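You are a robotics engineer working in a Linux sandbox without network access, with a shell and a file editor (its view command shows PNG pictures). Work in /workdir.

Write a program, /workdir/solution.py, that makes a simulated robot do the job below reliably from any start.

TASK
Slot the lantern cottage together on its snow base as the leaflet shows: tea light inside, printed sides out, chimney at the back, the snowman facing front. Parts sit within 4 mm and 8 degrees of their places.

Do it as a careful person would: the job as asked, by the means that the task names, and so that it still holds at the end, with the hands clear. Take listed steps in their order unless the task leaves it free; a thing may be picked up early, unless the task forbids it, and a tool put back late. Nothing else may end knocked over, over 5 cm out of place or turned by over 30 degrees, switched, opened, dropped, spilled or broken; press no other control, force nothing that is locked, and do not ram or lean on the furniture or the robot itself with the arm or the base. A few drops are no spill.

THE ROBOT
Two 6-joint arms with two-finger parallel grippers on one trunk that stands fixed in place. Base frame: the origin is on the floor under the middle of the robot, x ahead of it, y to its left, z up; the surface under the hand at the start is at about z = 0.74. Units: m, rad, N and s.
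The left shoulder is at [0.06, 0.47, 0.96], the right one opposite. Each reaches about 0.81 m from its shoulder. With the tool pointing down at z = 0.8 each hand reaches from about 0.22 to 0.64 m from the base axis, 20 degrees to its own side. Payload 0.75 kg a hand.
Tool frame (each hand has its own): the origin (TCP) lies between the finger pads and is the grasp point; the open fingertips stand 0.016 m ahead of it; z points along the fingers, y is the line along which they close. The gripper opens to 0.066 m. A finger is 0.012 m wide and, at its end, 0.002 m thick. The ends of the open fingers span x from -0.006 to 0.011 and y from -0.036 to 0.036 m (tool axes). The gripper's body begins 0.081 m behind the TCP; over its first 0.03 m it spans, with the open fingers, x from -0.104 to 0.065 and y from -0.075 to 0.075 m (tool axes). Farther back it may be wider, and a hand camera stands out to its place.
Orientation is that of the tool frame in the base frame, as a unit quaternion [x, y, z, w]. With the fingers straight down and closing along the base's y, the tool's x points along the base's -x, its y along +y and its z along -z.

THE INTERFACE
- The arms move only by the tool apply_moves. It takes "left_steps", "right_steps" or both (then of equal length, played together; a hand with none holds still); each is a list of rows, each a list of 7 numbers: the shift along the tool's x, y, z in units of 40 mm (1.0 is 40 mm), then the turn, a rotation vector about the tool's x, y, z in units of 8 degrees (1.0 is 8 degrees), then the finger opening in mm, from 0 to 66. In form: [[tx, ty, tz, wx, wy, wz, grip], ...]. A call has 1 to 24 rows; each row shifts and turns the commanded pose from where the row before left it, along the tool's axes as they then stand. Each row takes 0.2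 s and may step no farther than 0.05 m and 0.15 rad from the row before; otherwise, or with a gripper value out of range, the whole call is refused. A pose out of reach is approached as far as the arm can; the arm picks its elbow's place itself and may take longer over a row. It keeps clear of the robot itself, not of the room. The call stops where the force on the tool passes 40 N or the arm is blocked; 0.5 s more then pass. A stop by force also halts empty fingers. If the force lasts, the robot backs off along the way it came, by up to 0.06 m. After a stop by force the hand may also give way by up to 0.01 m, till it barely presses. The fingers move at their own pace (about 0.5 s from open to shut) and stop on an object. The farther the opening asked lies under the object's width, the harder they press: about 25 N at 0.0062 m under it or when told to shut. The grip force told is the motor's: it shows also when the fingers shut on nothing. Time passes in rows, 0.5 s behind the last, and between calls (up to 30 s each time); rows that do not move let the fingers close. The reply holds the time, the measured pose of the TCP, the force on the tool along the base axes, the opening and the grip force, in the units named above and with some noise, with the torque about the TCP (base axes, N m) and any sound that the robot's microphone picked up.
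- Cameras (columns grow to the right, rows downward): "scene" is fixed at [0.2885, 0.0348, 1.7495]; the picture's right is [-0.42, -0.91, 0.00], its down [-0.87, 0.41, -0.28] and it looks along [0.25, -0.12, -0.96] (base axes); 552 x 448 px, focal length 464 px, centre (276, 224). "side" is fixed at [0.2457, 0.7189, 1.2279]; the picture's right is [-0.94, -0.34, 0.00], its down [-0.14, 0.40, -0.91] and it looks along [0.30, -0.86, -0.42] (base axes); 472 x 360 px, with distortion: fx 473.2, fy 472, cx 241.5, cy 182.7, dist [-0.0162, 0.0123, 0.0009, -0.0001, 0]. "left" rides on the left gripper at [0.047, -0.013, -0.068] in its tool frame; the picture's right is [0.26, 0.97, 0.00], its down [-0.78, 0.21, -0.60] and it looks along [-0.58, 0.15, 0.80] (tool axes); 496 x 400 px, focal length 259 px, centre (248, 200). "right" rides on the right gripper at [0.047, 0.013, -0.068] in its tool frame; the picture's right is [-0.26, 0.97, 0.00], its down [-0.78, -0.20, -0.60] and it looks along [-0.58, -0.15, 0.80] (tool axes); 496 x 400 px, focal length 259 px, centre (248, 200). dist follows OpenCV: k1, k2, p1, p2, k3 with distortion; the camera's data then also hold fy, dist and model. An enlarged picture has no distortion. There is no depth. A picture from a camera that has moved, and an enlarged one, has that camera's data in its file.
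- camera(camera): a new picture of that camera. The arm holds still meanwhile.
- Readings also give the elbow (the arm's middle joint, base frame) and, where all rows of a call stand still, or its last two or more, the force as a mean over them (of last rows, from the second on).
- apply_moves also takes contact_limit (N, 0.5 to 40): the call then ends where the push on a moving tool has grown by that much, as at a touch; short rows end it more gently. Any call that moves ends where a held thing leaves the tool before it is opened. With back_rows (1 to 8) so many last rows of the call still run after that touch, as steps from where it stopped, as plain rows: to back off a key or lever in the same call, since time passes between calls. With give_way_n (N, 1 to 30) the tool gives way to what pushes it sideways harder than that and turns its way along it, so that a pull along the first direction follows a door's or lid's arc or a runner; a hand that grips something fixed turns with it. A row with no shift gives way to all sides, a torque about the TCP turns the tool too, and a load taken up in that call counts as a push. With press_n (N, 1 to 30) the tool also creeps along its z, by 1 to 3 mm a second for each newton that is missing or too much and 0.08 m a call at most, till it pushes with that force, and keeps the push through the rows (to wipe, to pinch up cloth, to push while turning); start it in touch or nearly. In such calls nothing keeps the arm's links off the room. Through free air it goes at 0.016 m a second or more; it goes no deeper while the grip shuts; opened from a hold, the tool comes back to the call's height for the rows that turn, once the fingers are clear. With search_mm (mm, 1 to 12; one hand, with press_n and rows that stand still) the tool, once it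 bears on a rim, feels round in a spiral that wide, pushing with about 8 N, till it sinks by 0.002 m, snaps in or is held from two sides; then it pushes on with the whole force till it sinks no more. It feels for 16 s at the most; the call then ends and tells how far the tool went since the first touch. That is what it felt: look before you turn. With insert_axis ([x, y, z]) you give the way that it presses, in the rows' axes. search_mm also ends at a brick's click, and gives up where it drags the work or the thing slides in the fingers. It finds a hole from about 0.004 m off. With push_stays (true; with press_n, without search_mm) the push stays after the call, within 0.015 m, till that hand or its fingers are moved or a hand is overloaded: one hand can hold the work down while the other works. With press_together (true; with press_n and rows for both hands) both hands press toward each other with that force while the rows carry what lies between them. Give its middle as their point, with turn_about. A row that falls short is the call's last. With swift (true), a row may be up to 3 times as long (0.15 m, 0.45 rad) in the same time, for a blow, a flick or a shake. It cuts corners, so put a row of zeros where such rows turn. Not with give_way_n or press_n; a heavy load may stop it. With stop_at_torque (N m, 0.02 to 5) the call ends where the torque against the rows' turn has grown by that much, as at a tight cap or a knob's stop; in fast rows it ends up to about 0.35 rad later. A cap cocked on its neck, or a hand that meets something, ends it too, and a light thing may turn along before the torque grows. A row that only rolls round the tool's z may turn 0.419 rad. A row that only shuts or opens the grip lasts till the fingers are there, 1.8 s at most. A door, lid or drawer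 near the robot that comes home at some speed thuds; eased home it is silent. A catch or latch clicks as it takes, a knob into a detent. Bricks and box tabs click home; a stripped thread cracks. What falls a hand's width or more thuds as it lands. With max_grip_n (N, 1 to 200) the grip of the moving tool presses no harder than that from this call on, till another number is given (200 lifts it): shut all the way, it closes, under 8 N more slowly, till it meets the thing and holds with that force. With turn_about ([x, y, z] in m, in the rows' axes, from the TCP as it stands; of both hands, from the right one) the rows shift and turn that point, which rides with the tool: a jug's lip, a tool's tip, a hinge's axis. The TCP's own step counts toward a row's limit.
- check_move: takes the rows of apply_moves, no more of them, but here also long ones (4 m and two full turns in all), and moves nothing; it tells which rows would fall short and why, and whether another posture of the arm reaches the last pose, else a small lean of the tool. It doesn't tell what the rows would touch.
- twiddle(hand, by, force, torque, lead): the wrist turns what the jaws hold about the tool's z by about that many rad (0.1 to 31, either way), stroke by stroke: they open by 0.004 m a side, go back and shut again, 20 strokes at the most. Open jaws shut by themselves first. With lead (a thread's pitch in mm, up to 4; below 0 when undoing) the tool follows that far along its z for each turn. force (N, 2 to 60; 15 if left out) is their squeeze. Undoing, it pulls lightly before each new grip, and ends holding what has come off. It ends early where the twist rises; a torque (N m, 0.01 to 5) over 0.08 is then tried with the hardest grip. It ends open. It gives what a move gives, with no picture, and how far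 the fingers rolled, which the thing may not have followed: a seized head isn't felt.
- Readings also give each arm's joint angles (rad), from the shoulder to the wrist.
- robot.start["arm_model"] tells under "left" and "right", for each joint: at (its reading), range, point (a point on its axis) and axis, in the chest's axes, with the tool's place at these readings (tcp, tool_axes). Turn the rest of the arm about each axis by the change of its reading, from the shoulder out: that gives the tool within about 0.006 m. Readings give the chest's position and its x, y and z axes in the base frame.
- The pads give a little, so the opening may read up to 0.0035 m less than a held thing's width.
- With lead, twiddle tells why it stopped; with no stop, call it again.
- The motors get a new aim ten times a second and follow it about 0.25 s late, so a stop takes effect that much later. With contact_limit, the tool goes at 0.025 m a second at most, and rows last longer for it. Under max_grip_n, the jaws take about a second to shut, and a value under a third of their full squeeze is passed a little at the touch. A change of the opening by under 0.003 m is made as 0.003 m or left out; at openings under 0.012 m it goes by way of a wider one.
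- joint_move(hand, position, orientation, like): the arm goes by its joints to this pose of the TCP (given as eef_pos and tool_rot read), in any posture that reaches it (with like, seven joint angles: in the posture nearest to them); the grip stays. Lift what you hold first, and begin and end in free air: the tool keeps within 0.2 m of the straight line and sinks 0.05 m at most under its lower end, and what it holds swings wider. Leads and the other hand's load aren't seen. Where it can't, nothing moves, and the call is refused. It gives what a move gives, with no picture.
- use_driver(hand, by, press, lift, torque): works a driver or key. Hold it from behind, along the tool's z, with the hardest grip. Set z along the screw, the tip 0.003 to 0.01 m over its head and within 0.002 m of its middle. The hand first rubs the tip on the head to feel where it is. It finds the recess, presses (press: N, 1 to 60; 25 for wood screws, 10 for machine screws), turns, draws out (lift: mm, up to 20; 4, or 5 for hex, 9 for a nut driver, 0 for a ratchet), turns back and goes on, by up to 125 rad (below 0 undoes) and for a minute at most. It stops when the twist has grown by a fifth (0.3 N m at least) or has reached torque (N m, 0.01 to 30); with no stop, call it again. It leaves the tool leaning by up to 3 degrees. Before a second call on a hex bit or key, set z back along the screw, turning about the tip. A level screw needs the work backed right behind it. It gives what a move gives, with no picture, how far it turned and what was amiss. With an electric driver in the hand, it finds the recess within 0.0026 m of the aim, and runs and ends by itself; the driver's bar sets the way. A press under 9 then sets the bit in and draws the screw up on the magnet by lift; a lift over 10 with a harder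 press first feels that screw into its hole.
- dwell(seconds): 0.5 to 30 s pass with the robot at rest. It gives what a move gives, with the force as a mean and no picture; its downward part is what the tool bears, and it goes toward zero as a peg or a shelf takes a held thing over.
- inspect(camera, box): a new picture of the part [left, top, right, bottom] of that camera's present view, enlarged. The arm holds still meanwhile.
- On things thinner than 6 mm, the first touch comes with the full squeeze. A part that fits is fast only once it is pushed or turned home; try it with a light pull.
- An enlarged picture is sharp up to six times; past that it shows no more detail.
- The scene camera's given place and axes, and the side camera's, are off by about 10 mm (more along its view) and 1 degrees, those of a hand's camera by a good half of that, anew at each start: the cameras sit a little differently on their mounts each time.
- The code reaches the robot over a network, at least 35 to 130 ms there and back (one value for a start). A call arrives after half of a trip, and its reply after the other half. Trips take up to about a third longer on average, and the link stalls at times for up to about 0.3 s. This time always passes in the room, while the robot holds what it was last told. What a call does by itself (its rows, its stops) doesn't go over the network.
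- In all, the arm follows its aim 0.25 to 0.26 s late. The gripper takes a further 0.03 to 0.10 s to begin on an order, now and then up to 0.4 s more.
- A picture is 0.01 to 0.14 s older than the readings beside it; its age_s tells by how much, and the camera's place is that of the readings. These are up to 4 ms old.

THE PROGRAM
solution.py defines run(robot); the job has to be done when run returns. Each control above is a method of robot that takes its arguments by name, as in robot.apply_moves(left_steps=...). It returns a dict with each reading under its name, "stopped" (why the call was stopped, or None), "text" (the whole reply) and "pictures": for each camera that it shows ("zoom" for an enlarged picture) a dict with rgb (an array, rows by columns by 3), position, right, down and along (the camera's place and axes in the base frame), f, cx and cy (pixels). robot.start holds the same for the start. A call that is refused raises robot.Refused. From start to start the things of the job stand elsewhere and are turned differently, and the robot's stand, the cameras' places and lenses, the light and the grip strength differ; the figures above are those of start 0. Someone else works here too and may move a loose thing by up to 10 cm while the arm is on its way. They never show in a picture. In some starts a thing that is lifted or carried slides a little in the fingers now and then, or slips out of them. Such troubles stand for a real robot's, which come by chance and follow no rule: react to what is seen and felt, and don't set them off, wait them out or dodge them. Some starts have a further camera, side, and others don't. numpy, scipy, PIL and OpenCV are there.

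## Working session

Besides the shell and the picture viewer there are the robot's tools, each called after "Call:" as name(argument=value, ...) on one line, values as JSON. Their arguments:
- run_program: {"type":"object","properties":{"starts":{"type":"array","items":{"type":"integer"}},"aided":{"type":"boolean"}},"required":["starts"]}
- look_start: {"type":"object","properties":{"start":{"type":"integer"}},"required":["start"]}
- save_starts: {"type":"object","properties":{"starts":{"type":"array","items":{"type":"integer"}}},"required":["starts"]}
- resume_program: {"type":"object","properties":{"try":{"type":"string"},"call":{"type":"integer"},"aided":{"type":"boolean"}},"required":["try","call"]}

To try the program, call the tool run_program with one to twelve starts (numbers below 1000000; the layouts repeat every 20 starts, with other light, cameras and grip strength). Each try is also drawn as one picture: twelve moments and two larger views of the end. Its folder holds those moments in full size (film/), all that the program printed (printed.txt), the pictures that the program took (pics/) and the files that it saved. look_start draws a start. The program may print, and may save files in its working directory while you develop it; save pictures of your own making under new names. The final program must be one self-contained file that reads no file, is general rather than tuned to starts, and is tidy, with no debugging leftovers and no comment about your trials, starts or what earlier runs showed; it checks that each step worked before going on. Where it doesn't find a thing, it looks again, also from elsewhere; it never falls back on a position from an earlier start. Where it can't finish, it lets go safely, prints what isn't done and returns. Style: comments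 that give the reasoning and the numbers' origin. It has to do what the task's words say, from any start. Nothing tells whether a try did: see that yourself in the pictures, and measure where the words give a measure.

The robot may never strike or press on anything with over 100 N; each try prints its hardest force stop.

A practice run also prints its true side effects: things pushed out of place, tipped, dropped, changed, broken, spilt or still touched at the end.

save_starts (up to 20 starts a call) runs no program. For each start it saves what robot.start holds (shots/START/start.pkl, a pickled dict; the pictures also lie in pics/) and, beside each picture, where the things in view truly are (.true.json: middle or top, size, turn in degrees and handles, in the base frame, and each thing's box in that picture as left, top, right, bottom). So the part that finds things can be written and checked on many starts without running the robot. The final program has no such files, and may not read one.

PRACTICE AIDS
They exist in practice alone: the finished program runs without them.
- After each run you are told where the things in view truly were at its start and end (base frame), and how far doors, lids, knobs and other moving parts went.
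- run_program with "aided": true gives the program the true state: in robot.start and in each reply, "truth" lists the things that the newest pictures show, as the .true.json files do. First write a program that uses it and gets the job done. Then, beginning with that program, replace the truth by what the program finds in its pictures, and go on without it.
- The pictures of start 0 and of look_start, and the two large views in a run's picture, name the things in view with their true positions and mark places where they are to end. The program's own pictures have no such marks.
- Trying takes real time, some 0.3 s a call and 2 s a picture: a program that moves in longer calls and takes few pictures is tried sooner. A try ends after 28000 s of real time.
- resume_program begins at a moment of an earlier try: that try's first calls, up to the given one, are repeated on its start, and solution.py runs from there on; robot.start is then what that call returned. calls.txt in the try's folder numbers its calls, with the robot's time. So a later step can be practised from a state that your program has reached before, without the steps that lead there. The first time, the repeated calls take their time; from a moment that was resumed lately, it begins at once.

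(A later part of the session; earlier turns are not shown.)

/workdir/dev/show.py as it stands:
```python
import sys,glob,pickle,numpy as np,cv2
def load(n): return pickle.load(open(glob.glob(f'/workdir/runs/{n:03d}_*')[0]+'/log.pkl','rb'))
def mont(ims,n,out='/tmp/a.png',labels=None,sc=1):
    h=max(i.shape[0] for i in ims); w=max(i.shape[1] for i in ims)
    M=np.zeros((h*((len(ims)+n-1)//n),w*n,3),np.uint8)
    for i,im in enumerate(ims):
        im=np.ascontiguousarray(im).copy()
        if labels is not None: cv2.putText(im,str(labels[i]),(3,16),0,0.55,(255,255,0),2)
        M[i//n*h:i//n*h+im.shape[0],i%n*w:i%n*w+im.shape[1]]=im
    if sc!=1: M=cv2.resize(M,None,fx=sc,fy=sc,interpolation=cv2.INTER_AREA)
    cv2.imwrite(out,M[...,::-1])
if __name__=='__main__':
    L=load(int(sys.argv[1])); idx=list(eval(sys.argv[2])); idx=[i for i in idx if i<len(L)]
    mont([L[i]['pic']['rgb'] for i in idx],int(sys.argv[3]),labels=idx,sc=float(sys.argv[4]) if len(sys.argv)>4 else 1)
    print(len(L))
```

```bash
cd /workdir; cat dev/p4_vision.py; cat dev/hooks.py
```

```text
# ---------------------------------------------------------------------------------------------
# Seeing: the models are drawn into a picture's view, their edges are sought along their normals,
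# and the poses of cameras and parts are fitted to what is found.
# ---------------------------------------------------------------------------------------------

class Node:
    """A pose relative to a parent (None: the board), and perhaps a shape that rides with it."""

    def __init__(self, pose=np.eye(4), parent=None, shape=None, name="", sharp=True):
        self.pose, self.parent, self.shape, self.name = pose.copy(), parent, shape, name
        self.sharp = sharp  # False: it hides what lies behind it, but its edges aren't used

    def world(self):
        return self.pose if self.parent is None else self.parent.world() @ self.pose

    def attach(self, parent):
        self.pose = self.world() if parent is None else inverse(parent.world()) @ self.world()
        self.parent = parent

    def blunt(self):
        return Node(self.pose, self.parent, self.shape, sharp=False)

    def rides_on(self, node):
        return self is node or (self.parent is not None and self.parent.rides_on(node))


def features(rgb):
    """Brightness and two colour axes from the logs of the channels. Differences of these don't
    depend on exposure or colour cast. Brightness counts less, as shadows change it most."""
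    r, g, b = np.moveaxis(np.log(np.asarray(rgb, np.float32) + 14), -1, 0)
    return np.stack([(r + g + b) * 0.25, (r - b) * 0.7, (r + b - 2 * g) * 0.5], -1).astype(np.float32)


def sample(image, uv):
    uv = np.asarray(uv, np.float32)
    flat = uv.reshape(-1, 2)
    count = len(flat)
    flat = np.pad(flat, ((0, -count % 1000), (0, 0))).reshape(-1, 1000, 2)  # remap limits each side
    got = cv2.remap(image, flat, None, cv2.INTER_LINEAR, borderMode=cv2.BORDER_REPLICATE)
    return got.reshape(-1, 3)[:count].reshape(*uv.shape[:-1], 3)


def edge_score(step, expected):
    """From 0 to 1: how well a measured step of the features agrees with the expected one.

    A shadow may spoil the step in brightness, so a clear step in colour also counts by itself.
    """
    def agreement(step, expected):
        size = np.linalg.norm(expected, axis=-1) + 1e-6
        along = (step * expected).sum(-1) / size
        across = np.sqrt(np.maximum((step * step).sum(-1) - along * along, 0))
        return np.clip((along - 0.7 * across) / (0.55 * size), 0, 1) * (size > 0.28)

    return np.maximum(agreement(step, expected), 0.7 * agreement(step[..., 1:], expected[..., 1:]))


class Picture:
    """A picture, and the node of the camera that took it."""

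    NEAR = 8.0  # mm; what is nearer to the lens is cut off
    SPACING = 7  # px between the marks on an edge

    def __init__(self, data, camera):
        self.rgb, self.camera = np.asarray(data["rgb"])[..., :3], camera
        self.f = float(data["f"])
        self.centre = np.array([data["cx"], data["cy"]]) - 0.5  # to the index of the pixel's middle
        self.size = np.array(self.rgb.shape[1::-1])
        self.backdrop = WOOD  # what shows where no model does
        self._smoothed = {}

    def without_colours(self):
        """Each pixel's strongest channel: black things then stand out alike from all others."""
        self.rgb, self.backdrop = np.repeat(self.rgb.max(-1, keepdims=True), 3, -1), (130, 130, 130)
        return self

    def around(self, point, half):
        """The part of the picture within so many pixels of where it shows a point."""
        low = np.clip(self.project(point) - half, 0, self.size - 20).astype(int)
        cx, cy = self.centre + 0.5 - low
        rgb = self.rgb[low[1]:low[1] + int(2 * half), low[0]:low[0] + int(2 * half)]
        return Picture({"rgb": rgb, "f": self.f, "cx": cx, "cy": cy}, self.camera)

    def smoothed(self, sigma):
        if sigma not in self._smoothed:
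            self._smoothed[sigma] = cv2.GaussianBlur(self.rgb.astype(np.float32), (0, 0), sigma)
        return self._smoothed[sigma]

    def pixel(self, points):
        """Pixels of points that are given in the camera's frame."""
        return points[..., :2] / points[..., 2:] * self.f + self.centre

    def project(self, points):
        return self.pixel(apply(inverse(self.camera.world()), points))

    def at_height(self, uv, z):
        """The points of the plane at this height that the pixels show."""
        camera = self.camera.world()
        rays = np.concatenate([(uv - self.centre) / self.f, np.ones_like(uv[..., :1])], -1) @ camera[:3, :3].T
        return camera[:3, 3] + rays * (z - camera[2, 3]) / np.minimum(rays[..., 2:], -1e-3)

    def inside(self, uv, margin=0):
        return ((uv >= margin) & (uv <= self.size - 1 - margin)).all(-1)

    def clipped(self, loop):
        """The part of a loop that lies in front of the camera."""
        if loop[:, 2].min() >= self.NEAR:
            return loop
        out = []
        for a, b in zip(np.roll(loop, 1, 0), loop):
            if (a[2] < self.NEAR) != (b[2] < self.NEAR):
                out.append(a + (b - a) * (self.NEAR - a[2]) / (b[2] - a[2]))
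            if b[2] >= self.NEAR:
                out.append(b)
        return np.array(out).reshape(-1, 3)

    def sees(self, points):
        """False if these camera-frame points all lie beyond one border of the view."""
        low, high = -self.centre / self.f, (self.size - self.centre) / self.f
        xy, z = points[:, :2], points[:, 2:]
        return not ((xy < low * z).all(0).any() or (xy > high * z).all(0).any())

    def draw(self, bodies):
        """Which face each pixel shows, and for each face its body, plane and colour."""
        width, height = self.size
        ids, nearness = np.zeros((height, width), np.int32), np.zeros((height, width), np.float32)
        rays_u = ((np.arange(width) - self.centre[0]) / self.f).astype(np.float32)
        rays_v = ((np.arange(height) - self.centre[1]) / self.f).astype(np.float32)
        owners, planes, colours = [-1], [[0, 0, 0, -1e9]], [self.backdrop]
        to_camera = inverse(self.camera.world())
        for index, body in enumerate(bodies):
            world = body.world()
            pose, shape = to_camera @ world, body.shape
            if not self.sees(apply(pose, shape.edges().reshape(-1, 3))):
                continue
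            normals = np.array(shape.normals) @ pose[:3, :3].T
            offsets = np.array(shape.offsets) + normals @ pose[:3, 3]
            light = 0.52 + 0.48 * np.maximum(np.array(shape.normals) @ world[2, :3], 0)  # from above
            for k in np.flatnonzero(offsets < -0.01):
                loops = [self.clipped(apply(pose, loop)) for loop in shape.loops[k]]
                if len(loops[0]) < 3:
                    continue
                loops = [self.pixel(loop) for loop in loops if len(loop) > 2]
                u0, v0 = np.maximum(np.floor(loops[0].min(0)), 0).astype(int)
                u1, v1 = np.minimum(np.ceil(loops[0].max(0)) + 1, self.size).astype(int)
                if u0 >= u1 or v0 >= v1:
                    continue
                mask = np.zeros((v1 - v0, u1 - u0), np.uint8)
                cv2.fillPoly(mask, [np.rint((loop - (u0, v0)) * 8).astype(np.int32) for loop in loops], 1, shift=3)
                a, b, c = (normals[k] / offsets[k]).astype(np.float32)
                near = a * rays_u[u0:u1] + b * rays_v[v0:v1, None] + c
                shown = (mask > 0) & (near > nearness[v0:v1, u0:u1])
                nearness[v0:v1, u0:u1][shown] = near[shown]
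                ids[v0:v1, u0:u1][shown] = len(owners)
                owners.append(index)
                planes.append([*normals[k], offsets[k]])
                colours.append(np.array(shape.colours[k]) * light[k])
        return ids, np.array(owners), np.array(planes, float), np.array(colours, float)

    def misfit(self, bodies, cast=0):
        """How each pixel differs from the drawn models, and the index of the body that it shows."""
        ids, owners, _, colours = self.draw(bodies)
        return features(self.smoothed(0.8)) - features(colours)[ids] - cast, owners[ids]

    def spread_over(self, ends, pose):
        """Places on the edges, evenly spaced in the picture and clear of its border, and their ways."""
        seen = apply(pose, ends)
        low, high = (4 - self.centre) / self.f, (self.size - 5 - self.centre) / self.f
        room = np.concatenate([seen[..., :2] - low * seen[..., 2:], high * seen[..., 2:] - seen[..., :2],
                               seen[..., 2:] - 2 * self.NEAR], -1)
        a, b = room[:, 0], room[:, 1]
        cut = a / np.where(a == b, 1e-9, a - b)
        first, last = np.where(a < 0, cut, 0).max(1), np.where(b < 0, cut, 1).min(1)
        keep = (first < last) & ~((a < 0) & (b < 0)).any(1)
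        way = (ends[:, 1] - ends[:, 0])[keep]
        ends = ends[keep, :1] + way[:, None] * np.c_[first, last][keep, :, None]
        seen = apply(pose, ends)
        span = np.linalg.norm(np.diff(self.pixel(seen), axis=1)[:, 0], axis=1)
        counts = np.rint(span / self.SPACING + 0.2).astype(int)
        which = np.repeat(np.arange(len(ends)), counts)
        part = (np.arange(len(which)) - np.repeat(np.cumsum(counts) - counts, counts) + 0.5) / counts[which]
        near, far = seen[which, 0, 2], seen[which, 1, 2]
        part = (part * near / (part * near + (1 - part) * far))[:, None]
        way = way / np.linalg.norm(way, axis=1)[:, None]
        return ends[which, 0] * (1 - part) + ends[which, 1] * part, way[which]

    def marks(self, bodies):
        """Points on the visible edges: their body, their place and way on it, the expected step."""
        ids, owners, planes, colours = self.draw(bodies)
        looks = features(colours)
        to_camera = inverse(self.camera.world())
        out = []
        for index, body in enumerate(bodies):
            if not body.sharp or index not in owners:
                continue
            pose = to_camera @ body.world()
            place, way = self.spread_over(body.shape.edges(), pose)
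            points, uv, normal = self.trace(pose, place, way)
            sides = [ids[tuple(np.rint(uv + s * normal).astype(int).T[::-1])] for s in (-1.8, 1.8)]
            gaps = [(planes[s, :3] * points).sum(1) - planes[s, 3] for s in sides]
            # Visible: in front of what is drawn on both sides, and on a face of its own on one.
            keep = (gaps[0] > -0.05) & (gaps[1] > -0.05)
            keep &= np.any([(owners[s] == index) & (g < 0.05) for s, g in zip(sides, gaps)], 0)
            step = looks[sides[1]] - looks[sides[0]]
            keep &= np.linalg.norm(step, axis=1) > 0.33  # weaker steps are lost in the shading
            out.append((body, place[keep], way[keep], step[keep]))
        return [mark for mark in out if len(mark[1])]

    def trace(self, pose, place, way):
        """The marks of a body in this pose: in the camera's frame, as pixels, and their normals there."""
        points = apply(pose, place)
        uv = self.pixel(points)
        along = self.pixel(points + 0.01 * way @ pose[:3, :3].T) - uv
        along /= np.linalg.norm(along, axis=1)[:, None] + 1e-12
        return points, uv, along[:, ::-1] * (-1, 1)

    def traced(self, body, place, way):
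        return self.trace(inverse(self.camera.world()) @ body.world(), place, way)

    def seek(self, uv, normal, step, reach):
        """The offset along each normal to the best fitting edge within reach, and its score."""
        line = np.arange(-reach - 3, reach + 4)
        colours = sample(self.smoothed(0.8), uv[:, None] + line[:, None] * normal[:, None])
        profile = features(colours)
        score = edge_score(profile[:, 4:] - profile[:, :-4], step[:, None])
        slope = np.linalg.norm(colours[:, 3:-1] - colours[:, 1:-3], axis=-1)  # logs would shift its peak
        before, here, after = slope[:, :-2], slope[:, 1:-1], slope[:, 2:]
        offsets = line[3:-3]
        score = score[:, 1:-1] * ((here >= before) & (here > after))
        score *= self.inside(uv[:, None] + offsets[:, None] * normal[:, None], 2)
        best = np.argmax(score * np.exp(-0.7 * (offsets / reach) ** 2), axis=1)
        rows = np.arange(len(uv))
        before, here, after = before[rows, best], here[rows, best], after[rows, best]
        fine = 0.5 * (after - before) / np.maximum(2 * here - before - after, 1e-6)
        return offsets[best] + np.clip(fine, -0.5, 0.5), score[rows, best]

    def agreement(self, uv, normal, step, offsets, sigma):
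        """The mean edge score of the marks when they are moved by each of the offsets."""
        image, at = features(self.smoothed(sigma)), uv + offsets[:, None]
        gap = (1.3 * sigma + 0.7) * normal
        score = edge_score(sample(image, at + gap) - sample(image, at - gap), step)
        return (score * self.inside(at, 2)).mean(1)

    def best_shift(self, marks, reach, rolls):
        """The shift (px) and the turn about the picture's centre that suit the marks best."""
        traced = [self.traced(*mark[:3]) for mark in marks]
        uv, normal = (np.concatenate([t[i] for t in traced]) for i in (1, 2))
        step = np.concatenate([mark[3] for mark in marks])
        uv, normal, step = (a[::len(a) // 260 + 1] for a in (uv, normal, step))
        pitch = max(2, int(round(reach / 16)))
        line = np.arange(-(reach // pitch), reach // pitch + 1) * pitch
        offsets = np.stack(np.meshgrid(line, line), -1).reshape(-1, 2)
        liking = 1 - 0.1 * (np.linalg.norm(offsets, axis=1) / reach) ** 2
        results = []
        for roll in rolls:
            rot = turn(Z_AXIS, roll)[:2, :2]
            scores = liking * self.agreement((uv - self.centre) @ rot.T + self.centre, normal @ rot.T,
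                                             step, offsets, 0.7 * pitch)
            results.append((scores.max(), roll, *offsets[scores.argmax()]))
        _, roll, du, dv = max(results)
        return np.array([du, dv]), roll, uv.mean(0)

    def aim_camera(self, bodies, reach, rolls):
        """A coarse search: turns the camera so that the fixed edges fall on those in the picture."""
        marks = [m for m in self.marks(bodies) if not m[0].rides_on(self.camera)]
        if marks:
            move, roll, middle = self.best_shift(marks, reach, rolls)
            rolled = turn(Z_AXIS, roll)
            old = unit(apply(rolled, [*(middle - self.centre), self.f]))
            new = unit([*(old[:2] / old[2] * self.f + move), self.f])
            swing = frame(Rotation.from_rotvec(np.cross(old, new)).as_matrix())
            self.camera.pose = self.camera.pose @ inverse(swing @ rolled)


class Fit:
    """Fits the poses of some nodes to the edges in a picture.

    free maps each node to its uncertainty before the fit: six sigmas (mm, degrees) along and about
    its own axes, or a covariance. reaches are the distances (px) over which edges are sought, one
    for each round. prior gives the expected poses where they differ from the starting ones.
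    """

    def __init__(self, picture, bodies, free, reaches, prior=None):
        self.picture, self.free = picture, list(free)
        self.matches, self.covariance = [], None
        expected = [(prior or {}).get(node, node.pose).copy() for node in self.free]
        spreads = [np.asarray(s, float) for s in free.values()]
        stiffness = [np.linalg.inv(s if s.ndim == 2 else np.diag(s ** 2)) for s in spreads]
        for reach in reaches:
            self.matches = []
            for body, place, way, step in picture.marks(bodies):
                _, uv, normal = picture.traced(body, place, way)
                offset, score = picture.seek(uv, normal, step, reach)
                self.matches.append((body, place, way, uv + offset[:, None] * normal, score))
            for width in np.geomspace(1.5 * reach, max(0.5 * reach, 1.6), 5):
                self.improve(expected, stiffness, width)

    def misses(self, body, place, way, found):
        """A body's marks in the camera's frame, their normals, and how far along these (px) the found edges lie."""
        points, uv, normal = self.picture.traced(body, place, way)
        return points, normal, ((found - uv) * normal).sum(1)

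    def improve(self, expected, stiffness, width):
        """One Gauss-Newton step with Tukey's weights, which drop misses beyond width (px)."""
        picture, size = self.picture, 6 * len(self.free)
        matrix, pull = np.zeros((size, size)), np.zeros(size)
        for k, node in enumerate(self.free):
            own = slice(6 * k, 6 * k + 6)
            matrix[own, own] += stiffness[k]
            pull[own] += stiffness[k] @ to_six(inverse(node.pose) @ expected[k])
        for body, place, way, found, score in self.matches:
            points, normal, miss = self.misses(body, place, way, found)
            depth = points[:, 2:]
            slope = picture.f / depth * np.c_[normal, -(normal * points[:, :2] / depth).sum(1)]
            rows = np.zeros((len(miss), size))
            for k, node in enumerate(self.free):
                sign = int(body.rides_on(node)) - int(picture.camera.rides_on(node))
                if sign:
                    to_node = inverse(node.world()) @ picture.camera.world()
                    push = slope @ to_node[:3, :3].T
                    rows[:, 6 * k:6 * k + 6] = sign * np.c_[push, np.cross(apply(to_node, points), push) * DEG]
            # Neighbouring marks err alike, so each counts as good to 1.5 px only.
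            weight = score * np.maximum(1 - (miss / width) ** 2, 0) ** 2 / 1.5 ** 2
            matrix += rows.T @ (rows * weight[:, None])
            pull += rows.T @ (weight * miss)
        self.covariance = np.linalg.inv(matrix)
        for node, change in zip(self.free, (self.covariance @ pull).reshape(-1, 6)):
            node.pose = node.pose @ to_pose(change)

    def spread(self, node):
        k = 6 * self.free.index(node)
        return self.covariance[k:k + 6, k:k + 6]

    def support(self, bodies=None):
        """The share of the expected edge marks that were found in place, and their number."""
        hits = total = 0
        for body, place, way, found, score in self.matches:
            if bodies is None or body in bodies:
                hits += int(((np.abs(self.misses(body, place, way, found)[2]) < 1.5) & (score > 0.25)).sum())
                total += len(score)
        return hits / max(total, 1), hits



# ===== development hooks =====
import pickle, copy, traceback, time, os, builtins
np.set_printoptions(precision=1,suppress=True,linewidth=200)
TIMES={}; LOG=[]; CALLS=[0]; NOW=[0]; TR=[]; BRIEF=[]; JOB=[None]; TRUTH=[None]
def tr(*a): TR.append(' '.join(map(str,a)))
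def brief(*a): tr('***',*a); BRIEF.append(f'c{CALLS[0]} '+' '.join(map(str,a)))
def _overlay(pic,fit):
    im=np.ascontiguousarray(pic.rgb).copy()
    for m in fit.matches:
        if 1:
            uv=pic.traced(*m[:3])[1]; miss=fit.misses(*m[:4])[2]
            for u,e,s in zip(uv,miss,m[4]):
                cv2.circle(im,tuple(np.rint(u).astype(int)),1,(0,255,0) if abs(e)<1.5 and s>.25 else (255,0,255),-1)
    return im
def _state(scene):
    return dict(reck=copy.deepcopy(scene.reckoner.__dict__),base=scene.base.pose.copy(),
      parts={n:(p.pose.copy(),p.parent.name if p.parent else None,p.known,p.placed,p.spread.copy()) for n,p in scene.parts.items()},
      arms={a.side:dict(joints=a.joints.copy(),hand=a.hand.pose.copy(),mount=a.camera.pose.copy(),opening=a.opening,aim=a.aim.copy(),sag=a.sag.copy(),grip=a.grip,reading=a.reading.copy()) for a in scene.rig.arms})
_Fit=Fit; LAST=[None]
class Fit(_Fit):
    def __init__(s,*a,**k): _Fit.__init__(s,*a,**k); LAST[0]=s
def _log(scene,arm,picture,st,im,**k):
    LOG.append(dict(side=arm.side,pic=dict(rgb=picture.rgb,f=picture.f,cx=picture.centre[0]+.5,cy=picture.centre[1]+.5),state=st,after=_state(scene),overlay=im,call=CALLS[0],truth=TRUTH[0],home=JOB[0].rig.home if JOB[0] else None,**k)); return len(LOG)-1
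_reg=Scene.register
def _register(self,arm,picture,unsure=(),tries=2):
    st=_state(self); before=arm.hand.pose.copy(); ok=_reg(self,arm,picture,unsure,tries); f=LAST[0]
    i=_log(self,arm,picture,st,_overlay(picture,f),ok=ok,blunt=[n for n,p in self.parts.items() if p in unsure])
    fx=[b for b in self.things() if not b.rides_on(arm.hand)]
    tr(f'  #{i} c{CALLS[0]} {arm.side[0]} z{picture.f/259.2:.1f}','ok' if ok else 'FAIL','%.2f/%d'%f.support(fx),'dh',to_six(inverse(before)@arm.hand.pose))
    if not ok and tries>1: brief('regfail',i)
    return ok
Scene.register=_register
_meas=Scene.measure
def _measure(self,picture,arm,part,guesses,spread):
    if LOG[-1]['pic']['rgb'] is not picture.rgb:
        i=_log(self,arm,picture,_state(self),np.ascontiguousarray(picture.rgb).copy()); tr(f'  #{i} c{CALLS[0]} {arm.side[0]} z{picture.f/259.2:.1f}')
    elif not TR[-1].startswith('  #'): tr('  #')
    before=part.pose.copy(); r=_meas(self,picture,arm,part,guesses,spread); e=LOG[-1]
    e['measure']=dict(part=part.name,guesses=guesses,spread=spread); e['after']=_state(self)
    for b,pl,w,s in picture.marks(self.bodies(arm)):
        if b is part:
            _,uv,nm=picture.traced(b,pl,w); off,sc=picture.seek(uv,nm,s,3)
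            for u,o,q in zip(uv,off,sc): cv2.circle(e['overlay'],tuple(np.rint(u).astype(int)),1,(0,255,255) if abs(o)<1.5 and q>.25 else (255,128,0),-1)
    TR[-1]+=' | '+part.name+' %.2f/%d '%(r[0]/max(r[1],1),r[0])+('' if r[0] else f'(of {r[1]}) ')+str(to_six(inverse(before)@part.pose))
    return r
Scene.measure=_measure
_search=Scene.search
def _search2(self,picture,arm,part):
    st=_state(self); r=_search(self,picture,arm,part); im=np.ascontiguousarray(picture.rgb).copy()
    if r:
        for b,pl,w,s in picture.marks(self.bodies(arm)):
            if b is part:
                for u in picture.traced(b,pl,w)[1]: cv2.circle(im,tuple(np.rint(u).astype(int)),1,(255,255,0),-1)
    i=_log(self,arm,picture,st,im); tr(f'  #{i} c{CALLS[0]} search',part.name,r,apply(part.pose,part.middle),part.pose[:3,2].round(2).tolist(),round(heading(part.pose[:3,0]))); return r
Scene.search=_search2
def _trace(cls,name,show=lambda s,a,r:'',before=None):
    old=getattr(cls,name)
    def new(self,*a,**k):
        if before: tr(f'{name} c{CALLS[0]} t{NOW[0]:.0f}',before(self,a))
        try: r=old(self,*a,**k)
        except Trouble as e:
            if not hasattr(e,'told'): e.told=1; brief(name,'TROUBLE',e)
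            raise
        if show: tr(f'  {name} c{CALLS[0]}',show(self,a,r))
        return r
    setattr(cls,name,new)
_upd=Arm.update
def _upd2(s,r): _upd(s,r); s.force=np.array(r[s.side+'_contact_force'])
Arm.update=_upd2
_settle=Arm.settle
def _settle2(s,point,place,*a,**k):
    ms=[]; f=s.aim_at
    def g(*x,**y): f(*x,**y); ms.append(place-apply(s.hand.pose,point))
    s.aim_at=g
    try: r=_settle(s,point,place,*a,**k)
    finally: del s.aim_at
    tr(f'  settle c{CALLS[0]}',r,*ms); return r
Arm.settle=_settle2
_trace(Arm,'sink',lambda s,a,r:f'{a[1]:.1f} -> {apply(s.hand.pose,a[0])} F {s.force}')
_trace(Arm,'dip',lambda s,a,r:f'{a[1]:.1f} -> {apply(s.hand.pose,a[0])} F {s.force}')
_trace(Arm,'set_grip',lambda s,a,r:f'{s.side[0]} {a[0]} -> {s.opening:.1f}')
_trace(Hands,'travel',lambda s,a,r:f'{a[0].side[0]} to {a[1][:3,3]} err {gap_between(a[1],a[0].hand.pose)} t{NOW[0]:.0f}')
_trace(Hands,'grasp',None,lambda s,a:a[1].name+' lean %.0f'%(np.arccos(-(a[1].world()@a[2])[2,2])/DEG))
_trace(Hands,'seat',None,lambda s,a:a[1].name+f' {a[2].world()[:3,3]}')
_trace(Hands,'set_down',None,lambda s,a:a[1].name+f' {a[2][:3,3]}')
_trace(Hands,'let_go',None,lambda s,a:f'err {a[1].error()}')
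_trace(Hands,'feel_depth',lambda s,a,r:f'{a[1].pose[:3,3]}',lambda s,a:f'{a[1].pose[:3,3]}')
_trace(Hands,'find',None,lambda s,a:a[0].name)
_trace(Hands,'slide',lambda s,a,r:f'board {to_six(s.rig.reckoner.board)}',lambda s,a:f'{to_six(a[0])}')
_trace(Scene,'calibrate',lambda s,a,r:f'{r} {a[0].camera.pose[:3,3]}')
_trace(Part,'sits',lambda s,a,r:f'{s.name} {r} {s.error()}')
_trace(Job,'review',lambda s,a,r:f'{r}',lambda s,a:'')
_trace(Hands,'recover',None,lambda s,a:f'{a[0].name} lost={a[1]}')
_build=Job.build
def _build2(s):
    try: _build(s)
    except Exception: tr(traceback.format_exc()); raise
Job.build=_build2
_trace(Job,'locate_board',lambda s,a,r:f'{to_six(s.rig.reckoner.board)}')
_snap=Scene.snap
def _snap2(self,arm,*a,**k):
    p=_snap(self,arm,*a,**k); return p
def print(*a): brief('PRINT',*a)
_init=Job.__init__
def _init2(s,*a): _init(s,*a); JOB[0]=s
Job.__init__=_init2
class Counted:
    def __init__(s,robot): s._r=robot; s.start=robot.start; s.Refused=robot.Refused
    def __getattr__(s,n):
        f=getattr(s._r,n)
        def g(**k):
            CALLS[0]+=1; t=time.time(); r=f(**k); TIMES[n]=TIMES.get(n,0)+time.time()-t; NOW[0]=r.get('t',NOW[0])
            if NOW[0]>1150 and n=='camera': raise RuntimeError('time cap')
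            if r.get('truth'): TRUTH[0]=r['truth']
            if r.get('stopped'): brief('STOPPED',r['stopped'])
            snd=[l for l in r['text'].split('\n') if 'sound' in l.lower() or 'heard' in l.lower()]
            if snd: brief('SOUND',snd)
            return r
        return g
_run=run
def run(robot):
    t=time.time(); t0=time.process_time()
    try: _run(Counted(robot))
    except Exception as e:
        tr(traceback.format_exc()); brief('EXC',repr(e))
        try:
            for c in ('left','right','scene'): robot.camera(camera=c)
        except Exception: pass
    pickle.dump(LOG,open('log.pkl','wb')); open('trace.txt','w').write('\n'.join(TR)+'\n')
    builtins.print('; '.join(BRIEF)[-700:])
    builtins.print({k:int(v) for k,v in TIMES.items()},'placed',sum(p.placed for p in JOB[0].parts.values()),'real',int(time.time()-t),'cpu',int(time.process_time()-t0),'sim',int(NOW[0]),'calls',CALLS[0],'pics',len(LOG))
```

```bash
cd /workdir; cat dev/held.py; cat dev/ed.py; cat dev/p2_shape.py; sed -n 1,161p dev/p3_model.py | head -120
```

```text
exec(open('/workdir/dev/dv.py').read())
import re
np.set_printoptions(precision=1,suppress=True,linewidth=220)
V=lambda s:[np.array(x.split(),float) for x in re.findall(r'\[([-\d. e+]+)\]',s)]
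def finals(run):
    """log index of the last held look -> final z"""
    out={}; idx=None; last=None
    for l in open(f'/workdir/runs/{run}/trace.txt'):
        m=re.match(r'  #(\d+)',l)
        if m: idx=int(m[1]); last=None
        elif l.startswith(('  sink','  dip')): last=V(l)[0]
        elif l.startswith('let_go') and last is not None: out[idx]=last
    return out
def replay(run,pat,upto=999):
    lay=int(run.split('start')[1]); L=pickle.load(open(f'/workdir/runs/{run}/log.pkl','rb')); F=finals(run); cur={}; res=[]
    for i,e in enumerate(L[:upto]):
        m=e.get('measure')
        if not m or not re.search(pat,m['part']): continue
        n=m['part']
        if not e['state']['parts'][n][1]: cur.pop(n,None); continue
        sc,arm,pic=rebuild(e,lay,'after'); p=sc.parts[n]; old=p.pose.copy(); fresh=n not in cur; pre=e['state']['parts'][n][0]
        if fresh: cur[n]=dict(pose=pre.copy(),first=pre.copy(),old=pre.copy(),steps=[],felt=None)
        c=cur[n]; p.pose=c['pose']
        if not np.allclose(pre,c['old']):
            p.pose=p.pose@shift(z=apply(inverse(p.pose)@pre,p.lead)[2]-p.lead[2]); c['steps'].append('felt')
        H=Hands(sc); p.knocked=len(m['guesses'])>2; sc.look=lambda *a,**k: pic; arm.opening=2
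        try: H.check_hold(arm,p,None,fresh)
        except Lost: c['steps'].append('LOST')
        c['pose']=p.pose.copy(); c['old']=old; rel=lambda P,Q:apply(inverse(Q)@P,p.lead)-p.lead
        c['steps'].append(rel(p.pose,c['first']))
        if i in F:
            d=rel(p.pose,old); res.append(dict(run=run,name=n,err=d[2]+F[i][2]-(14.9 if 'top' in n else 5.9),d=d,steps=c['steps'],cam=apply(inverse(p.world()),arm.camera.world()[:3,3])[0])); cur.pop(n)
    for n,c in cur.items(): res.append(dict(run=run,name=n,err=np.nan,d=np.zeros(3),steps=c['steps'],cam=np.nan))
    return res
PL='gable|wall|fir|snow|fence'
if __name__=='__main__':
    R=[]
    for run in sorted(x.split('/')[-2] for g in sys.argv[1].split(',') for x in glob.glob('/workdir/runs/'+g+'*/log.pkl')): R+=replay(run,PL,34 if run=='037_start1009' else 999)
    pickle.dump(R,open('/tmp/held_%s.pkl'%(sys.argv[2] if len(sys.argv)>2 else 'x'),'wb'))
    for n in dict.fromkeys(r['name'] for r in R):
        e=np.array([r['err'] for r in R if r['name']==n]); d=np.array([r['d'] for r in R if r['name']==n]); print(f'{n:15s} err %.1f+-%.1f [%.1f %.1f]'%(np.nanmean(e),np.nanstd(e),np.nanmin(e),np.nanmax(e)) if np.isfinite(e).any() else n,'lat',np.abs(d[:,:2]).max(0))
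    for r in R:
        if not abs(r['err'])<2 or np.abs(r['d'][:2]).max()>.8: print(r['run'],r['name'],'cam %.1f err %.1f'%(r['cam'],r['err']),r['d'],'|',*r['steps'][:14])
import glob
def _f(f): return glob.glob('/workdir/dev/'+f+'*')[0] if not f.endswith('.py') else '/workdir/dev/'+f
def sub(f,a,b):
    f=_f(f); s=open(f).read(); assert s.count(a)==1,(f,a,s.count(a)); open(f,'w').write(s.replace(a,b))
def cut(f,a,b,new):
    """replace from a up to (not including) b; b None: to the end"""
    f=_f(f); s=open(f).read(); assert s.count(a)==1,(f,a,s.count(a)); i=s.index(a); j=len(s) if b is None else s.index(b,i+1); open(f,'w').write(s[:i]+new+s[j:])
# ---------------------------------------------------------------------------------------------
# Solids made of flat coloured faces.
# ---------------------------------------------------------------------------------------------

class Shape:
    """Faces are loops that run anticlockwise as seen from outside; further loops are holes."""

    def __init__(self):
        self.loops, self.colours, self.normals, self.offsets = [], [], [], []
        self._edges = self._points = None

    def face(self, loop, colour, holes=()):
        loop = np.asarray(loop, float)
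        normal = np.cross(loop, np.roll(loop, -1, 0)).sum(0)
        if np.linalg.norm(normal) > 1e-6:
            self.loops.append([loop] + [np.asarray(h, float) for h in holes])
            self.colours.append(colour)
            self.normals.append(unit(normal))
            self.offsets.append(unit(normal) @ loop.mean(0))
        return self

    def band(self, low, high, colour):
        """The faces between two loops with equally many corners."""
        for i in range(len(low)):
            self.face([low[i - 1], low[i], high[i], high[i - 1]], colour)
        return self

    def prism(self, low, high, colour, top=None, bottom=None, holes=()):
        self.band(low, high, colour).face(high, top or colour, holes)
        return self.face(low[::-1], bottom or colour)

    def add(self, other, pose=np.eye(4)):
        for loops, colour in zip(other.loops, other.colours):
            self.face(apply(pose, loops[0]), colour, [apply(pose, h) for h in loops[1:]])
        return self

    def edges(self):
        """Every edge once, as an array of end point pairs."""
        if self._edges is None:
            found = {}
            for loop in (loop for loops in self.loops for loop in loops):
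                for a, b in zip(loop, np.roll(loop, 1, 0)):
                    found[tuple(sorted([tuple(a.round(2)), tuple(b.round(2))]))] = (a, b)
            self._edges = np.array(list(found.values()))
        return self._edges

    def points(self):
        """Points all over the surface, to measure distances with."""
        if self._points is None:
            found, pitch = [], 6  # fine enough for the margins that the hands keep
            for loop in (loops[0] for loops in self.loops):
                middle = loop.mean(0)
                for a, b in zip(loop - middle, np.roll(loop, 1, 0) - middle):
                    along, out = (np.linspace(0, 1, int(d / pitch) + 2) for d in np.linalg.norm([b - a, a], axis=1))
                    found.append((middle + out[:, None, None] * (a + along[:, None] * (b - a))).reshape(-1, 3))
            found = np.concatenate(found)
            self._points = found[np.unique(np.rint(found / (0.7 * pitch)), axis=0, return_index=True)[1]]
        return self._points


def rect(dx, dy, z, x=0.0, y=0.0):
    return np.array([[x + i * dx / 2, y + j * dy / 2, z] for i, j in ((-1, -1), (1, -1), (1, 1), (-1, 1))])


def circle(radius, z, x=0.0, y=0.0, corners=24):
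    a = np.arange(corners) * 2 * np.pi / corners
    return np.c_[x + radius * np.cos(a), y + radius * np.sin(a), np.full(corners, z)]


def block(dx, dy, z0, z1, colour, x=0.0, y=0.0, **more):
    return Shape().prism(rect(dx, dy, z0, x, y), rect(dx, dy, z1, x, y), colour, **more)


def sink_slot(shape, dx, dy, top, floor, rim, inside, x, y):
    """Adds the faces of a slot with a 1 mm chamfer and returns its mouth."""
    mouth, throat, foot = rect(dx + 2, dy + 2, top, x, y), rect(dx, dy, top - 1, x, y), rect(dx, dy, floor, x, y)
    shape.band(mouth, throat, rim).band(throat, foot, inside).face(foot, inside)
    return mouth


# ---------------------------------------------------------------------------------------------
# The kit. Sizes and colours are measured from close pictures, places follow the leaflet's plan.
# The board's frame has its origin on the board's top under the middle of the snow base; x runs
# to the back and y to the left. Where the board and the loose things lie is found by looking.
# ---------------------------------------------------------------------------------------------

WHITE, BLUE, GOLD, TAN = (210, 210, 212), (81, 104, 135), (210, 162, 68), (166, 142, 110)
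WOOD, DARK, BLACK, SHADE = (175, 145, 108), (100, 100, 102), (55, 54, 53), (85, 67, 48)
RED, GREEN, TEAL, BROWN = (165, 45, 56), (39, 82, 56), (70, 150, 145), (148, 104, 65)
CREAM, FLAME, STAR, CLAY = (221, 221, 214), (255, 195, 90), (235, 188, 70), (170, 115, 92)
BRICK, HARDBOARD, GREY, PALE = (146, 80, 59), (150, 115, 80), (150, 158, 178), (235, 232, 232)
SNOW, WINDOW = (255, 255, 255), (255, 240, 195)

TABLE_Z, RACK_TOP, RACK_DEPTH, BASE_TOP = -10.0, 13.0, 10.0, 14.5
BOARD_LOW, BOARD_HIGH = np.array([-160.0, -340.0]), np.array([120.0, 340.0])
TAB, SLOT_WIDTH, SLOT_PLAY = 9.0, 3.6, 0.7  # a tab's height; a slot's width and its extra length
RING_X, SOCKET_X, SOCKET_TOP, PEG = 25.0, 24.0, 60.0, 9.5
CHIMNEY_RACK = (-125.0, -70.0)

# For each plate: its rack (x, y) and the width of what stands in the rack's slot.
RACKS = {"door gable": (80, 180, 56), "back gable": (80, 285, 44), "right wall": (0, 190, 36),
         "left wall": (0, 285, 36), "tall fir foot": (80, -185, 20), "short fir foot": (0, -185, 20),
         "tall fir top": (80, -280, 54), "short fir top": (0, -280, 46), "snowman": (-90, -280, 16),
         "fence": (-90, -190, 40)}

# The base's slots (x, y) and the turn that brings the print, which faces front in the rack, outside.
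SLOTS = {"door gable": (-6.5, 0, 0), "back gable": (56.5, 0, 180), "right wall": (25, -40.5, 90),
         "left wall": (25, 40.5, -90), "tall fir foot": (25, 88, 0), "short fir foot": (15, -88, 0),
         "snowman": (-52, -55, 0), "fence": (-55, 60, 0)}

# Half of each plate's outline (y, z) from its shoulder up. A fir's foot has its slit at the top,
# and its top has it at the bottom.
GABLE, WALL = [(42, 0), (42, 61), (0, 96)], [(29, 0), (29, 60.5)]
OUTLINES = {
    "door gable": GABLE, "back gable": GABLE, "right wall": WALL, "left wall": WALL,
    "tall fir foot": [(27, 0), (27, 9.5), (17.3, 31), (21.6, 31), (11.4, 55), (2.8, 55), (1.8, 54), (1.8, 28)],
    "short fir foot": [(23, 0), (23, 7), (14.5, 24.4), (18.4, 24.4), (9.8, 43), (2.8, 43), (1.8, 42), (1.8, 21.6)],
    "tall fir top": [(1.8, 29.5), (1.8, 1), (2.8, 0), (27, 0), (27, 10.3), (17.3, 32), (21.6, 32), (10.8, 57.4),
                     (14.6, 57.4), (3.2, 78.8)],
    "short fir top": [(1.8, 23.5), (1.8, 1), (2.8, 0), (23, 0), (23, 8.7), (14.9, 25.4), (18.4, 25.4), (9.4, 45.4),
                      (12.6, 45.4), (3.2, 58.8)],
    "snowman": [(11.2, 0), (11.2, 1), (13.9, 4.8), (15.1, 10.9), (13.8, 17.2), (7.8, 24.2), (10.1, 30.9),
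                (9.4, 35.3), (7.6, 37.5), (7.6, 49.5)],
    "fence": [(32, 0), (32, 27), (28, 31), (24, 27), (24, 22), (18, 22), (18, 27), (14, 31), (10, 27), (10, 22),
              (4, 22), (4, 27), (0, 31)]}
STAR_OUTLINE = [(9.1, 0), (6.5, 7.1), (10.1, 12.2), (3.8, 13.1), (0, 18.2)]

# The patches of the prints that stand out: the range of y, the range of z and the colour.
SNOW_STRIP = 2.8  # along the foot of the house
PRINTS = {
    "door gable": [(-36, -18, 18.5, 40.5, WINDOW), (18, 36, 18.5, 40.5, WINDOW), (-12, 12, 0, 45.5, SNOW),
                   (-10, 10, 0, 43.5, GREEN)],
    "back gable": [(-9, 9, 20.5, 42.5, WINDOW)],
    "right wall": [(-24, -6, 20.5, 42.5, WINDOW), (6, 24, 20.5, 42.5, WINDOW)],
    "left wall": [(-24, -6, 20.5, 42.5, WINDOW), (6, 24, 20.5, 42.5, WINDOW)],
    "snowman": [(-7.6, 7.6, 39, 49.5, BLACK), (-7.8, 7.8, 22.5, 26, RED), (-8, -4, 14, 22.5, RED)]}


def mirrored(half):
    return list(half) + [(-y, z) for y, z in half[::-1] if y]


def slab(half, x0, x1, rim, front=None, back=None):
    """A mirrored outline (y, z), drawn out along x."""
    outline = np.array(mirrored(half), float)
    low, high = (np.c_[np.full(len(outline), x), outline] for x in (x0, x1))
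    return Shape().prism(low, high, rim, top=back, bottom=front)


def plate_shape(name):
    """A 3 mm plate. Its origin is the middle of its shoulder, and its print faces -x."""
    outline, tab = OUTLINES[name], RACKS[name][2] / 2
    colour = GREEN if "tall" in name else TEAL if "short" in name else {"snowman": PALE, "fence": BROWN}.get(name, RED)
    if name not in SLOTS:
        star = slab(STAR_OUTLINE, -1.5, 1.5, colour, STAR, STAR)
        return slab(outline, -1.5, 1.5, colour).add(star, shift(z=outline[-1][1]))
    foot = [(tab, -TAB), (tab, 0), outline[0]]
    shape = slab(foot + outline[1:], -1.5, 1.5, colour, back=colour if "fir" in name else TAN)
    patches = [(mirrored(foot + [(outline[0][0], SNOW_STRIP)]), SNOW)] * (colour == RED)
    patches += [([(y0, z0), (y1, z0), (y1, z1), (y0, z1)], paint) for y0, y1, z0, z1, paint in PRINTS.get(name, ())]
    for layer, (patch, paint) in enumerate(patches):  # each lies a hair's breadth over the last
        shape.face([(-1.505 - 0.005 * layer, y, z) for y, z in patch[::-1]], paint)
    return shape


def holder(size, hole, z0, z1, floor, colour, x, y):
    """A block with a chamfered hole."""
    shape = Shape()
    mouth = sink_slot(shape, *hole, z1, floor, colour, SHADE, x, y)
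    return shape.prism(rect(*size, z0, x, y), rect(*size, z1, x, y), colour, holes=[mouth])


def board_shape():
    shape = block(*(BOARD_HIGH - BOARD_LOW), TABLE_Z, 0, HARDBOARD, *(BOARD_HIGH + BOARD_LOW) / 2, top=BLUE)
    for i, j in ((-1, -1), (-1, 1), (1, -1), (1, 1)):  # the corner blocks that hold the base
        shape.add(block(4.2, 22.4, 0, 8.2, TAN, i * 78.1, j * 116))
        shape.add(block(18.2, 4.2, 0, 8.2, TAN, i * 66.9, j * 125.1))
    for x, y, width in RACKS.values():
        shape.add(holder((15.6, width + 13.7), (SLOT_WIDTH, width + SLOT_PLAY), 0, RACK_TOP, 3, TAN, x, y))
    return shape.add(holder((19.8, 19.8), (11.8, 11.8), 0, RACK_TOP, 3, TAN, *CHIMNEY_RACK))


def base_shape():
    shape, mouths = Shape(), []
    for name, (x, y, yaw) in SLOTS.items():
        size = (SLOT_WIDTH, RACKS[name][2] + SLOT_PLAY)[::-1 if yaw % 180 else 1]
        mouths.append(sink_slot(shape, *size, BASE_TOP, BASE_TOP - 10, (200, 200, 203), DARK, x, y))
    return shape.prism(rect(150, 244, 0), rect(150, 244, BASE_TOP), GREY, top=WHITE, holes=mouths)


def ring_shape():
    shape = Shape().face(circle(19, BASE_TOP + 0.1, RING_X), DARK)  # it lies in the tea light's shadow
    ring = [circle(r, BASE_TOP + z, RING_X) for r, z in ((22.4, 0), (22.4, 4), (19.5, 4), (19, 3.5), (19, 0))]
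    for outer, inner in zip(ring, ring[1:]):
        shape.band(outer, inner, GOLD)
    return shape


def roof_shape():
    """Its origin lies midway between the eaves, and its ridge runs along x, to the chimney's socket."""
```

```bash
cd /workdir; cat dev/mock.py; cat dev/dv.py; ls runs | tail -20
```

```text
import sys,os,json,glob,pickle
src=open('/workdir/solution.py').read(); exec(compile(src,'solution.py','exec'))
BASES={0:(570,-40),1:(420,-40),2:(470,-90),3:(520,-40),7:(520,-140),10:(470,-140),13:(520,-40),18:(520,-40),14:(470,-90),16:(470,-90),15:(520,-90),17:(570,-40),19:(420,-90)}
def CUR(): return [l for l in ['- - - -']+TR if l[:4] in('gras','seat','slid','set_','- - ')][-1].split(' ',3)[3][:14]
class Refused(Exception): pass
class Mock:
    Refused=Refused
    def __init__(s,i):
        s.start=pickle.load(open(f'/workdir/shots/{i}/start.pkl','rb')); s.start.pop('truth',None); b=BASES.get(i,(470,-40)); s.t=0
        s.rig=Rig(s,shift(*b,750)); s.sc=Scene(s.rig); P=s.sc.parts; T={}; s.worst={}
        for f in glob.glob(f'/workdir/shots/{i}/pics/*.true.json'):
            for t in json.load(open(f))['things']: T[t['name']]=t
        for n,m in(('battery tea light','tea light'),('snowy roof','roof'),('chimney','chimney')):
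            t=T[n]; p=P[m]; p.known=True; c=np.array(t['centre'])*1000-[*b,750]; rot=turn(Z_AXIS,t['yaw']+90)
            if m=='roof': rot=turn(Y_AXIS,-t['tilt'])@rot
            if m=='chimney': rot=turn(Z_AXIS,{11:90,18:-14}.get(i,t['yaw']))@turn(Y_AXIS,{11:-90,18:-108}.get(i,t['tilt']))
            p.pose=shift(*c)@rot@shift(*-p.middle)
        s.aq={a:a.joints.copy() for a in s.rig.arms}; s.holding=None
    def reply(s):
        r=dict(t=s.t,stopped=None,text='')
        for a in s.rig.arms:
            T=a.link.forward(a.joints)[0]; q=np.zeros(7); q[a.link.used]=a.joints*DEG
            r.update({a.side+'_eef_pos':T[:3,3]/1000,a.side+'_tool_rot':Rotation.from_matrix(T[:3,:3]).as_quat(),a.side+'_joint angles':q,a.side+'_opening':a.opening/1000,a.side+'_contact_force':[0,0,0]})
        return r
    def apply_moves(s,left_steps=None,right_steps=None):
        n=len(left_steps or right_steps); assert 1<=n<=24; s.t+=.2*n+.6; P=s.sc.parts
        old={a:a.link.forward(a.joints)[0] for a in s.rig.arms}; sliding=all(12<a.opening<17 and a.grip==0 for a in s.rig.arms)
        for a,rows in zip(s.rig.arms,(left_steps,right_steps)):
            held=[p for p in P.values() if p.parent is a.hand]; tree=s.sc.obstacles(held) if rows else None
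            for row in rows or []:
                six=np.multiply(row[:6],[40,40,40,8,8,8]); assert np.linalg.norm(six[:3])<=50 and np.linalg.norm(six[3:])<=8.59,six
                a.aim=a.aim@to_pose(six); q=a.link.solve(a.aim,s.aq[a]); assert q is not None,'unreachable'
                assert ((q>a.link.limits[:,0])&(q<a.link.limits[:,1])).all(),q
                s.aq[a]=q; a.joints=np.clip(a.joints,q-a.sag-FRICTION,q-a.sag+FRICTION); a.hand.pose=s.rig.reckoner.hand_at(a,a.joints); a.grip=row[6]
                if not sliding:
                    w=min(room(tree,a.hand.pose,a.wrist.shape.points()),headroom(a.hand.pose,a.wrist.shape.points()))
                    if w<12: s.worst[CUR()]=min(s.worst.get(CUR(),99),int(w))
            if not rows or sliding and a.grip==0: continue
            if a.grip>0:
                for p in held:
                    p.attach(None)
                    e=p.error()
                    if np.abs(e[:2]).max()<4 and abs(e[2])<8: p.pose=shift(z=e[2])@p.pose if p.name!='roof' else shift(p.pose[0,3]-25)@p.goals[0]
                    elif p.name=='chimney' and -.7<p.pose[2,2]<-.1: p.pose=shift(*p.pose[:2,3])@p.grounded(turn(Z_AXIS,heading(p.pose[:3,2]))@turn(Y_AXIS,90))
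                    elif p.rests and p.pose[2,3]<10 and on_board(p.pose[:3,3]): p.pose=p.grounded(p.pose)
                a.opening=a.grip
            elif not held:
                d={p:np.linalg.norm(apply(inverse(a.hand.pose)@p.pose,p.shape.points())-[0,0,8],axis=1).min() for p in P.values()}; p=min(d,key=d.get)
                if apply(a.hand.pose,[0,0,16])[2]<10 and p.name not in('tea light','chimney') or d[p]>14: a.opening=15
                else: p.attach(a.hand); a.opening={'tea light':35,'chimney':11.9}.get(p.name,2.5); a.opening+=6*(p.name=='chimney')
            for sg,t in zip((1,-1),a.tips): t.pose=shift(y=sg*a.opening/2)
        if sliding:
            d=np.mean([apply(a.link.forward(a.joints)[0],[0,0,11])-apply(old[a],[0,0,11]) for a in s.rig.arms],0); s.rig.reckoner.board=shift(*d[:2])@s.rig.reckoner.board
            for a in s.rig.arms: a.hand.pose=s.rig.reckoner.hand_at(a,a.joints)
        l,r=s.rig.arms; g=np.linalg.norm(l.hand.pose[:2,3]-r.hand.pose[:2,3])
        if g<230: s.worst['hands%d'%CALLS[0]]=round(g)
        return s.reply()
    def shot(s,side,box=None):
        a=s.rig.arms[side=='right']; d=dict(s.start['pictures'][side])
        if box: z=496/(box[2]-box[0]); d.update(f=d['f']*z,cx=(d['cx']-box[0])*z,cy=(d['cy']-box[1])*z)
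        ids,o,p,c=Picture(d,a.camera).draw([b for b in s.sc.bodies(a) if b is not s.sc.core]); d['rgb']=c[ids].clip(0,255).astype('u1'); return d
    def camera(s,camera): return dict(text='',pictures={camera:s.shot(camera)})
    def inspect(s,camera,box): return dict(text='',pictures={'zoom':s.shot(camera,box)})
i=int(sys.argv[1]); os.makedirs(f'/workdir/runs/mock{i}_',exist_ok=True); os.chdir(f'/workdir/runs/mock{i}_'); m=Mock(i); run(m)
builtins.print('layout',i,'sim',int(m.t),'close',m.worst,'maxerr',np.max([np.abs(p.error()) for p in m.sc.parts.values()],0),[l.split('[')[1][:16] for l in TR if l.startswith('slide')])
import sys,glob,pickle,time,os
D='/workdir/dev/'; sys.path.insert(0,D)
for f in sorted(glob.glob(D+'p[1-9]_*.py')): exec(compile(open(f).read(),f,'exec'))
from show import load,mont
np.set_printoptions(precision=2,suppress=True,linewidth=170)
def campose(p):
    return squared_up(frame(np.c_[p['right'],p['down'],p['along']],np.array(p['position'])*1000))
def overlay(pic,bodies,fit=None,up=1):
    im=cv2.resize(pic.rgb,None,fx=up,fy=up,interpolation=cv2.INTER_CUBIC)
    if fit is None:
        for b,place,way,step in pic.marks(bodies):
            for u in pic.traced(b,place,way)[1]:
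                u=np.rint((u+.5)*up-.5).astype(int); im[u[1],u[0]]=(255,0,255) if up==1 else (255,255,0)
    else:
        for m in fit.matches:
            if 1:
                uv=pic.traced(*m[:3])[1]; miss=fit.misses(*m[:4])[2]
                for u,e,s in zip(uv,miss,m[4]):
                    cv2.circle(im,tuple(np.rint((u+.5)*up-.5).astype(int)),1,(0,255,0) if abs(e)<1.5 and s>.25 else (255,0,255),-1)
    return im
def synth(pic,bodies):
    ids,o,p,c=pic.draw(bodies); return c[ids].clip(0,255).astype('u1')
def rectify(pic,P,a0,a1,b0,b1,sc=6,grid=10,gain=1.0,shape=None):
    """plane: P's y (to the left) and z (up), at P's x=0"""
    a,b=np.meshgrid(np.arange(a1,a0,-1/sc),np.arange(b1,b0,-1/sc))
    uv=pic.project(apply(P,np.stack([0*a,a,b],-1))).astype('f4')
    im=cv2.remap(pic.rgb,uv,None,cv2.INTER_CUBIC)
    im=(255*(im/255.)**(1/gain)).astype('u1')
    o=im.copy()
    for k in range(int(np.ceil(a0/grid))*grid,int(a1)+1,grid):
        x=int(round((a1-k)*sc)); cv2.line(o,(x,0),(x,9999),(255,255,255)); cv2.putText(im,str(k),(x+1,im.shape[0]-3),0,.35,(255,255,0))
    for k in range(int(np.ceil(b0/grid))*grid,int(b1)+1,grid):
        y=int(round((b1-k)*sc)); cv2.line(o,(0,y),(9999,y),(255,255,255)); cv2.putText(im,str(k),(0,y-1),0,.35,(255,255,0))
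    im=cv2.addWeighted(im,.75,o,.25,0)
    if shape is not None:
        for e in shape.edges():
            if (e[:,0]<0).all(): cv2.line(im,*[tuple(np.rint(np.array([(a1-p[1])*sc,(b1-p[2])*sc])*8).astype(int)) for p in e],(255,0,255),1,cv2.LINE_AA,3)
    return im
def views(L,B):
    """group pictures by camera pose"""
    cams={}; pics=[]
    for e in L:
        p=e['pic']; key=(e['cam'],e['r']['t'] if e['cam'] in('left','right') else 0)
        if key not in cams:
            cams[key]=Node(inverse(B)@campose(p),name=e['cam']); cams[key].read=cams[key].pose.copy(); cams[key].r=e['r']; cams[key].pics=[]
        pics.append(Picture(p,cams[key])); cams[key].pics.append(pics[-1])
    return list(cams.values()),pics
BASES={0:(570,-40),1:(420,-40),2:(470,-90),3:(520,-40),7:(520,-140),10:(470,-140),13:(520,-40),18:(520,-40),14:(470,-90),16:(470,-90),15:(520,-90),17:(570,-40),19:(420,-90)}
def base_of(i): return BASES.get(i%20,(470,-40))
class _R:
    def __init__(s,i): s.start=pickle.load(open(f'/workdir/shots/{i%20}/start.pkl','rb'))
def loadlog(prefix): return pickle.load(open(sorted(glob.glob('/workdir/runs/'+prefix+'*'))[0]+'/log.pkl','rb'))
_C={}
def rebuild(e,layout,key='state'):
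    import copy
    if 'sc' not in _C: _C['sc']=Scene(Rig(_R(layout),np.eye(4)))
    sc=_C['sc']; rig=sc.rig; st=e[key]; sc.__dict__.pop('look',None)
    rig.reckoner.__dict__.update(copy.deepcopy(st['reck'])); sc.base.pose=st['base'].copy()
    for a in rig.arms:
        d=st['arms'][a.side]; a.joints=d['joints'].copy(); a.hand.pose=d['hand'].copy(); a.camera.pose=d['mount'].copy(); a.opening=d['opening']; a.aim=d.get("aim"); a.sag=d.get("sag"); a.grip=d.get("grip")
        for sg,t in zip((1,-1),a.tips): t.pose=shift(y=sg*a.opening/2)
    for n,(pose,par,known,placed,*spread) in st["parts"].items():
        p=sc.parts[n]; p.pose=pose.copy(); p.parent={None:None,'left hand':rig.left.hand,'right hand':rig.right.hand}[par]; p.known=known; p.placed=placed; p.spread=spread[0] if spread else p.spread
    arm=rig.arms[e['side']=='right']
    return sc,arm,Picture(e['pic'],arm.camera)
def truth_of(e,key):
    return [t for t in (e['truth'] or []) if key in t['name']]
036_start1004
036_start1005
036_start1006
036_start1008
036_start1009
036_start1012
036_start1014
036_start1015
037_start1002
037_start1004
037_start1009
mock0_
mock11_
mock13_
mock16_
mock17_
mock18_
mock1_
mock2_
mock7_
```

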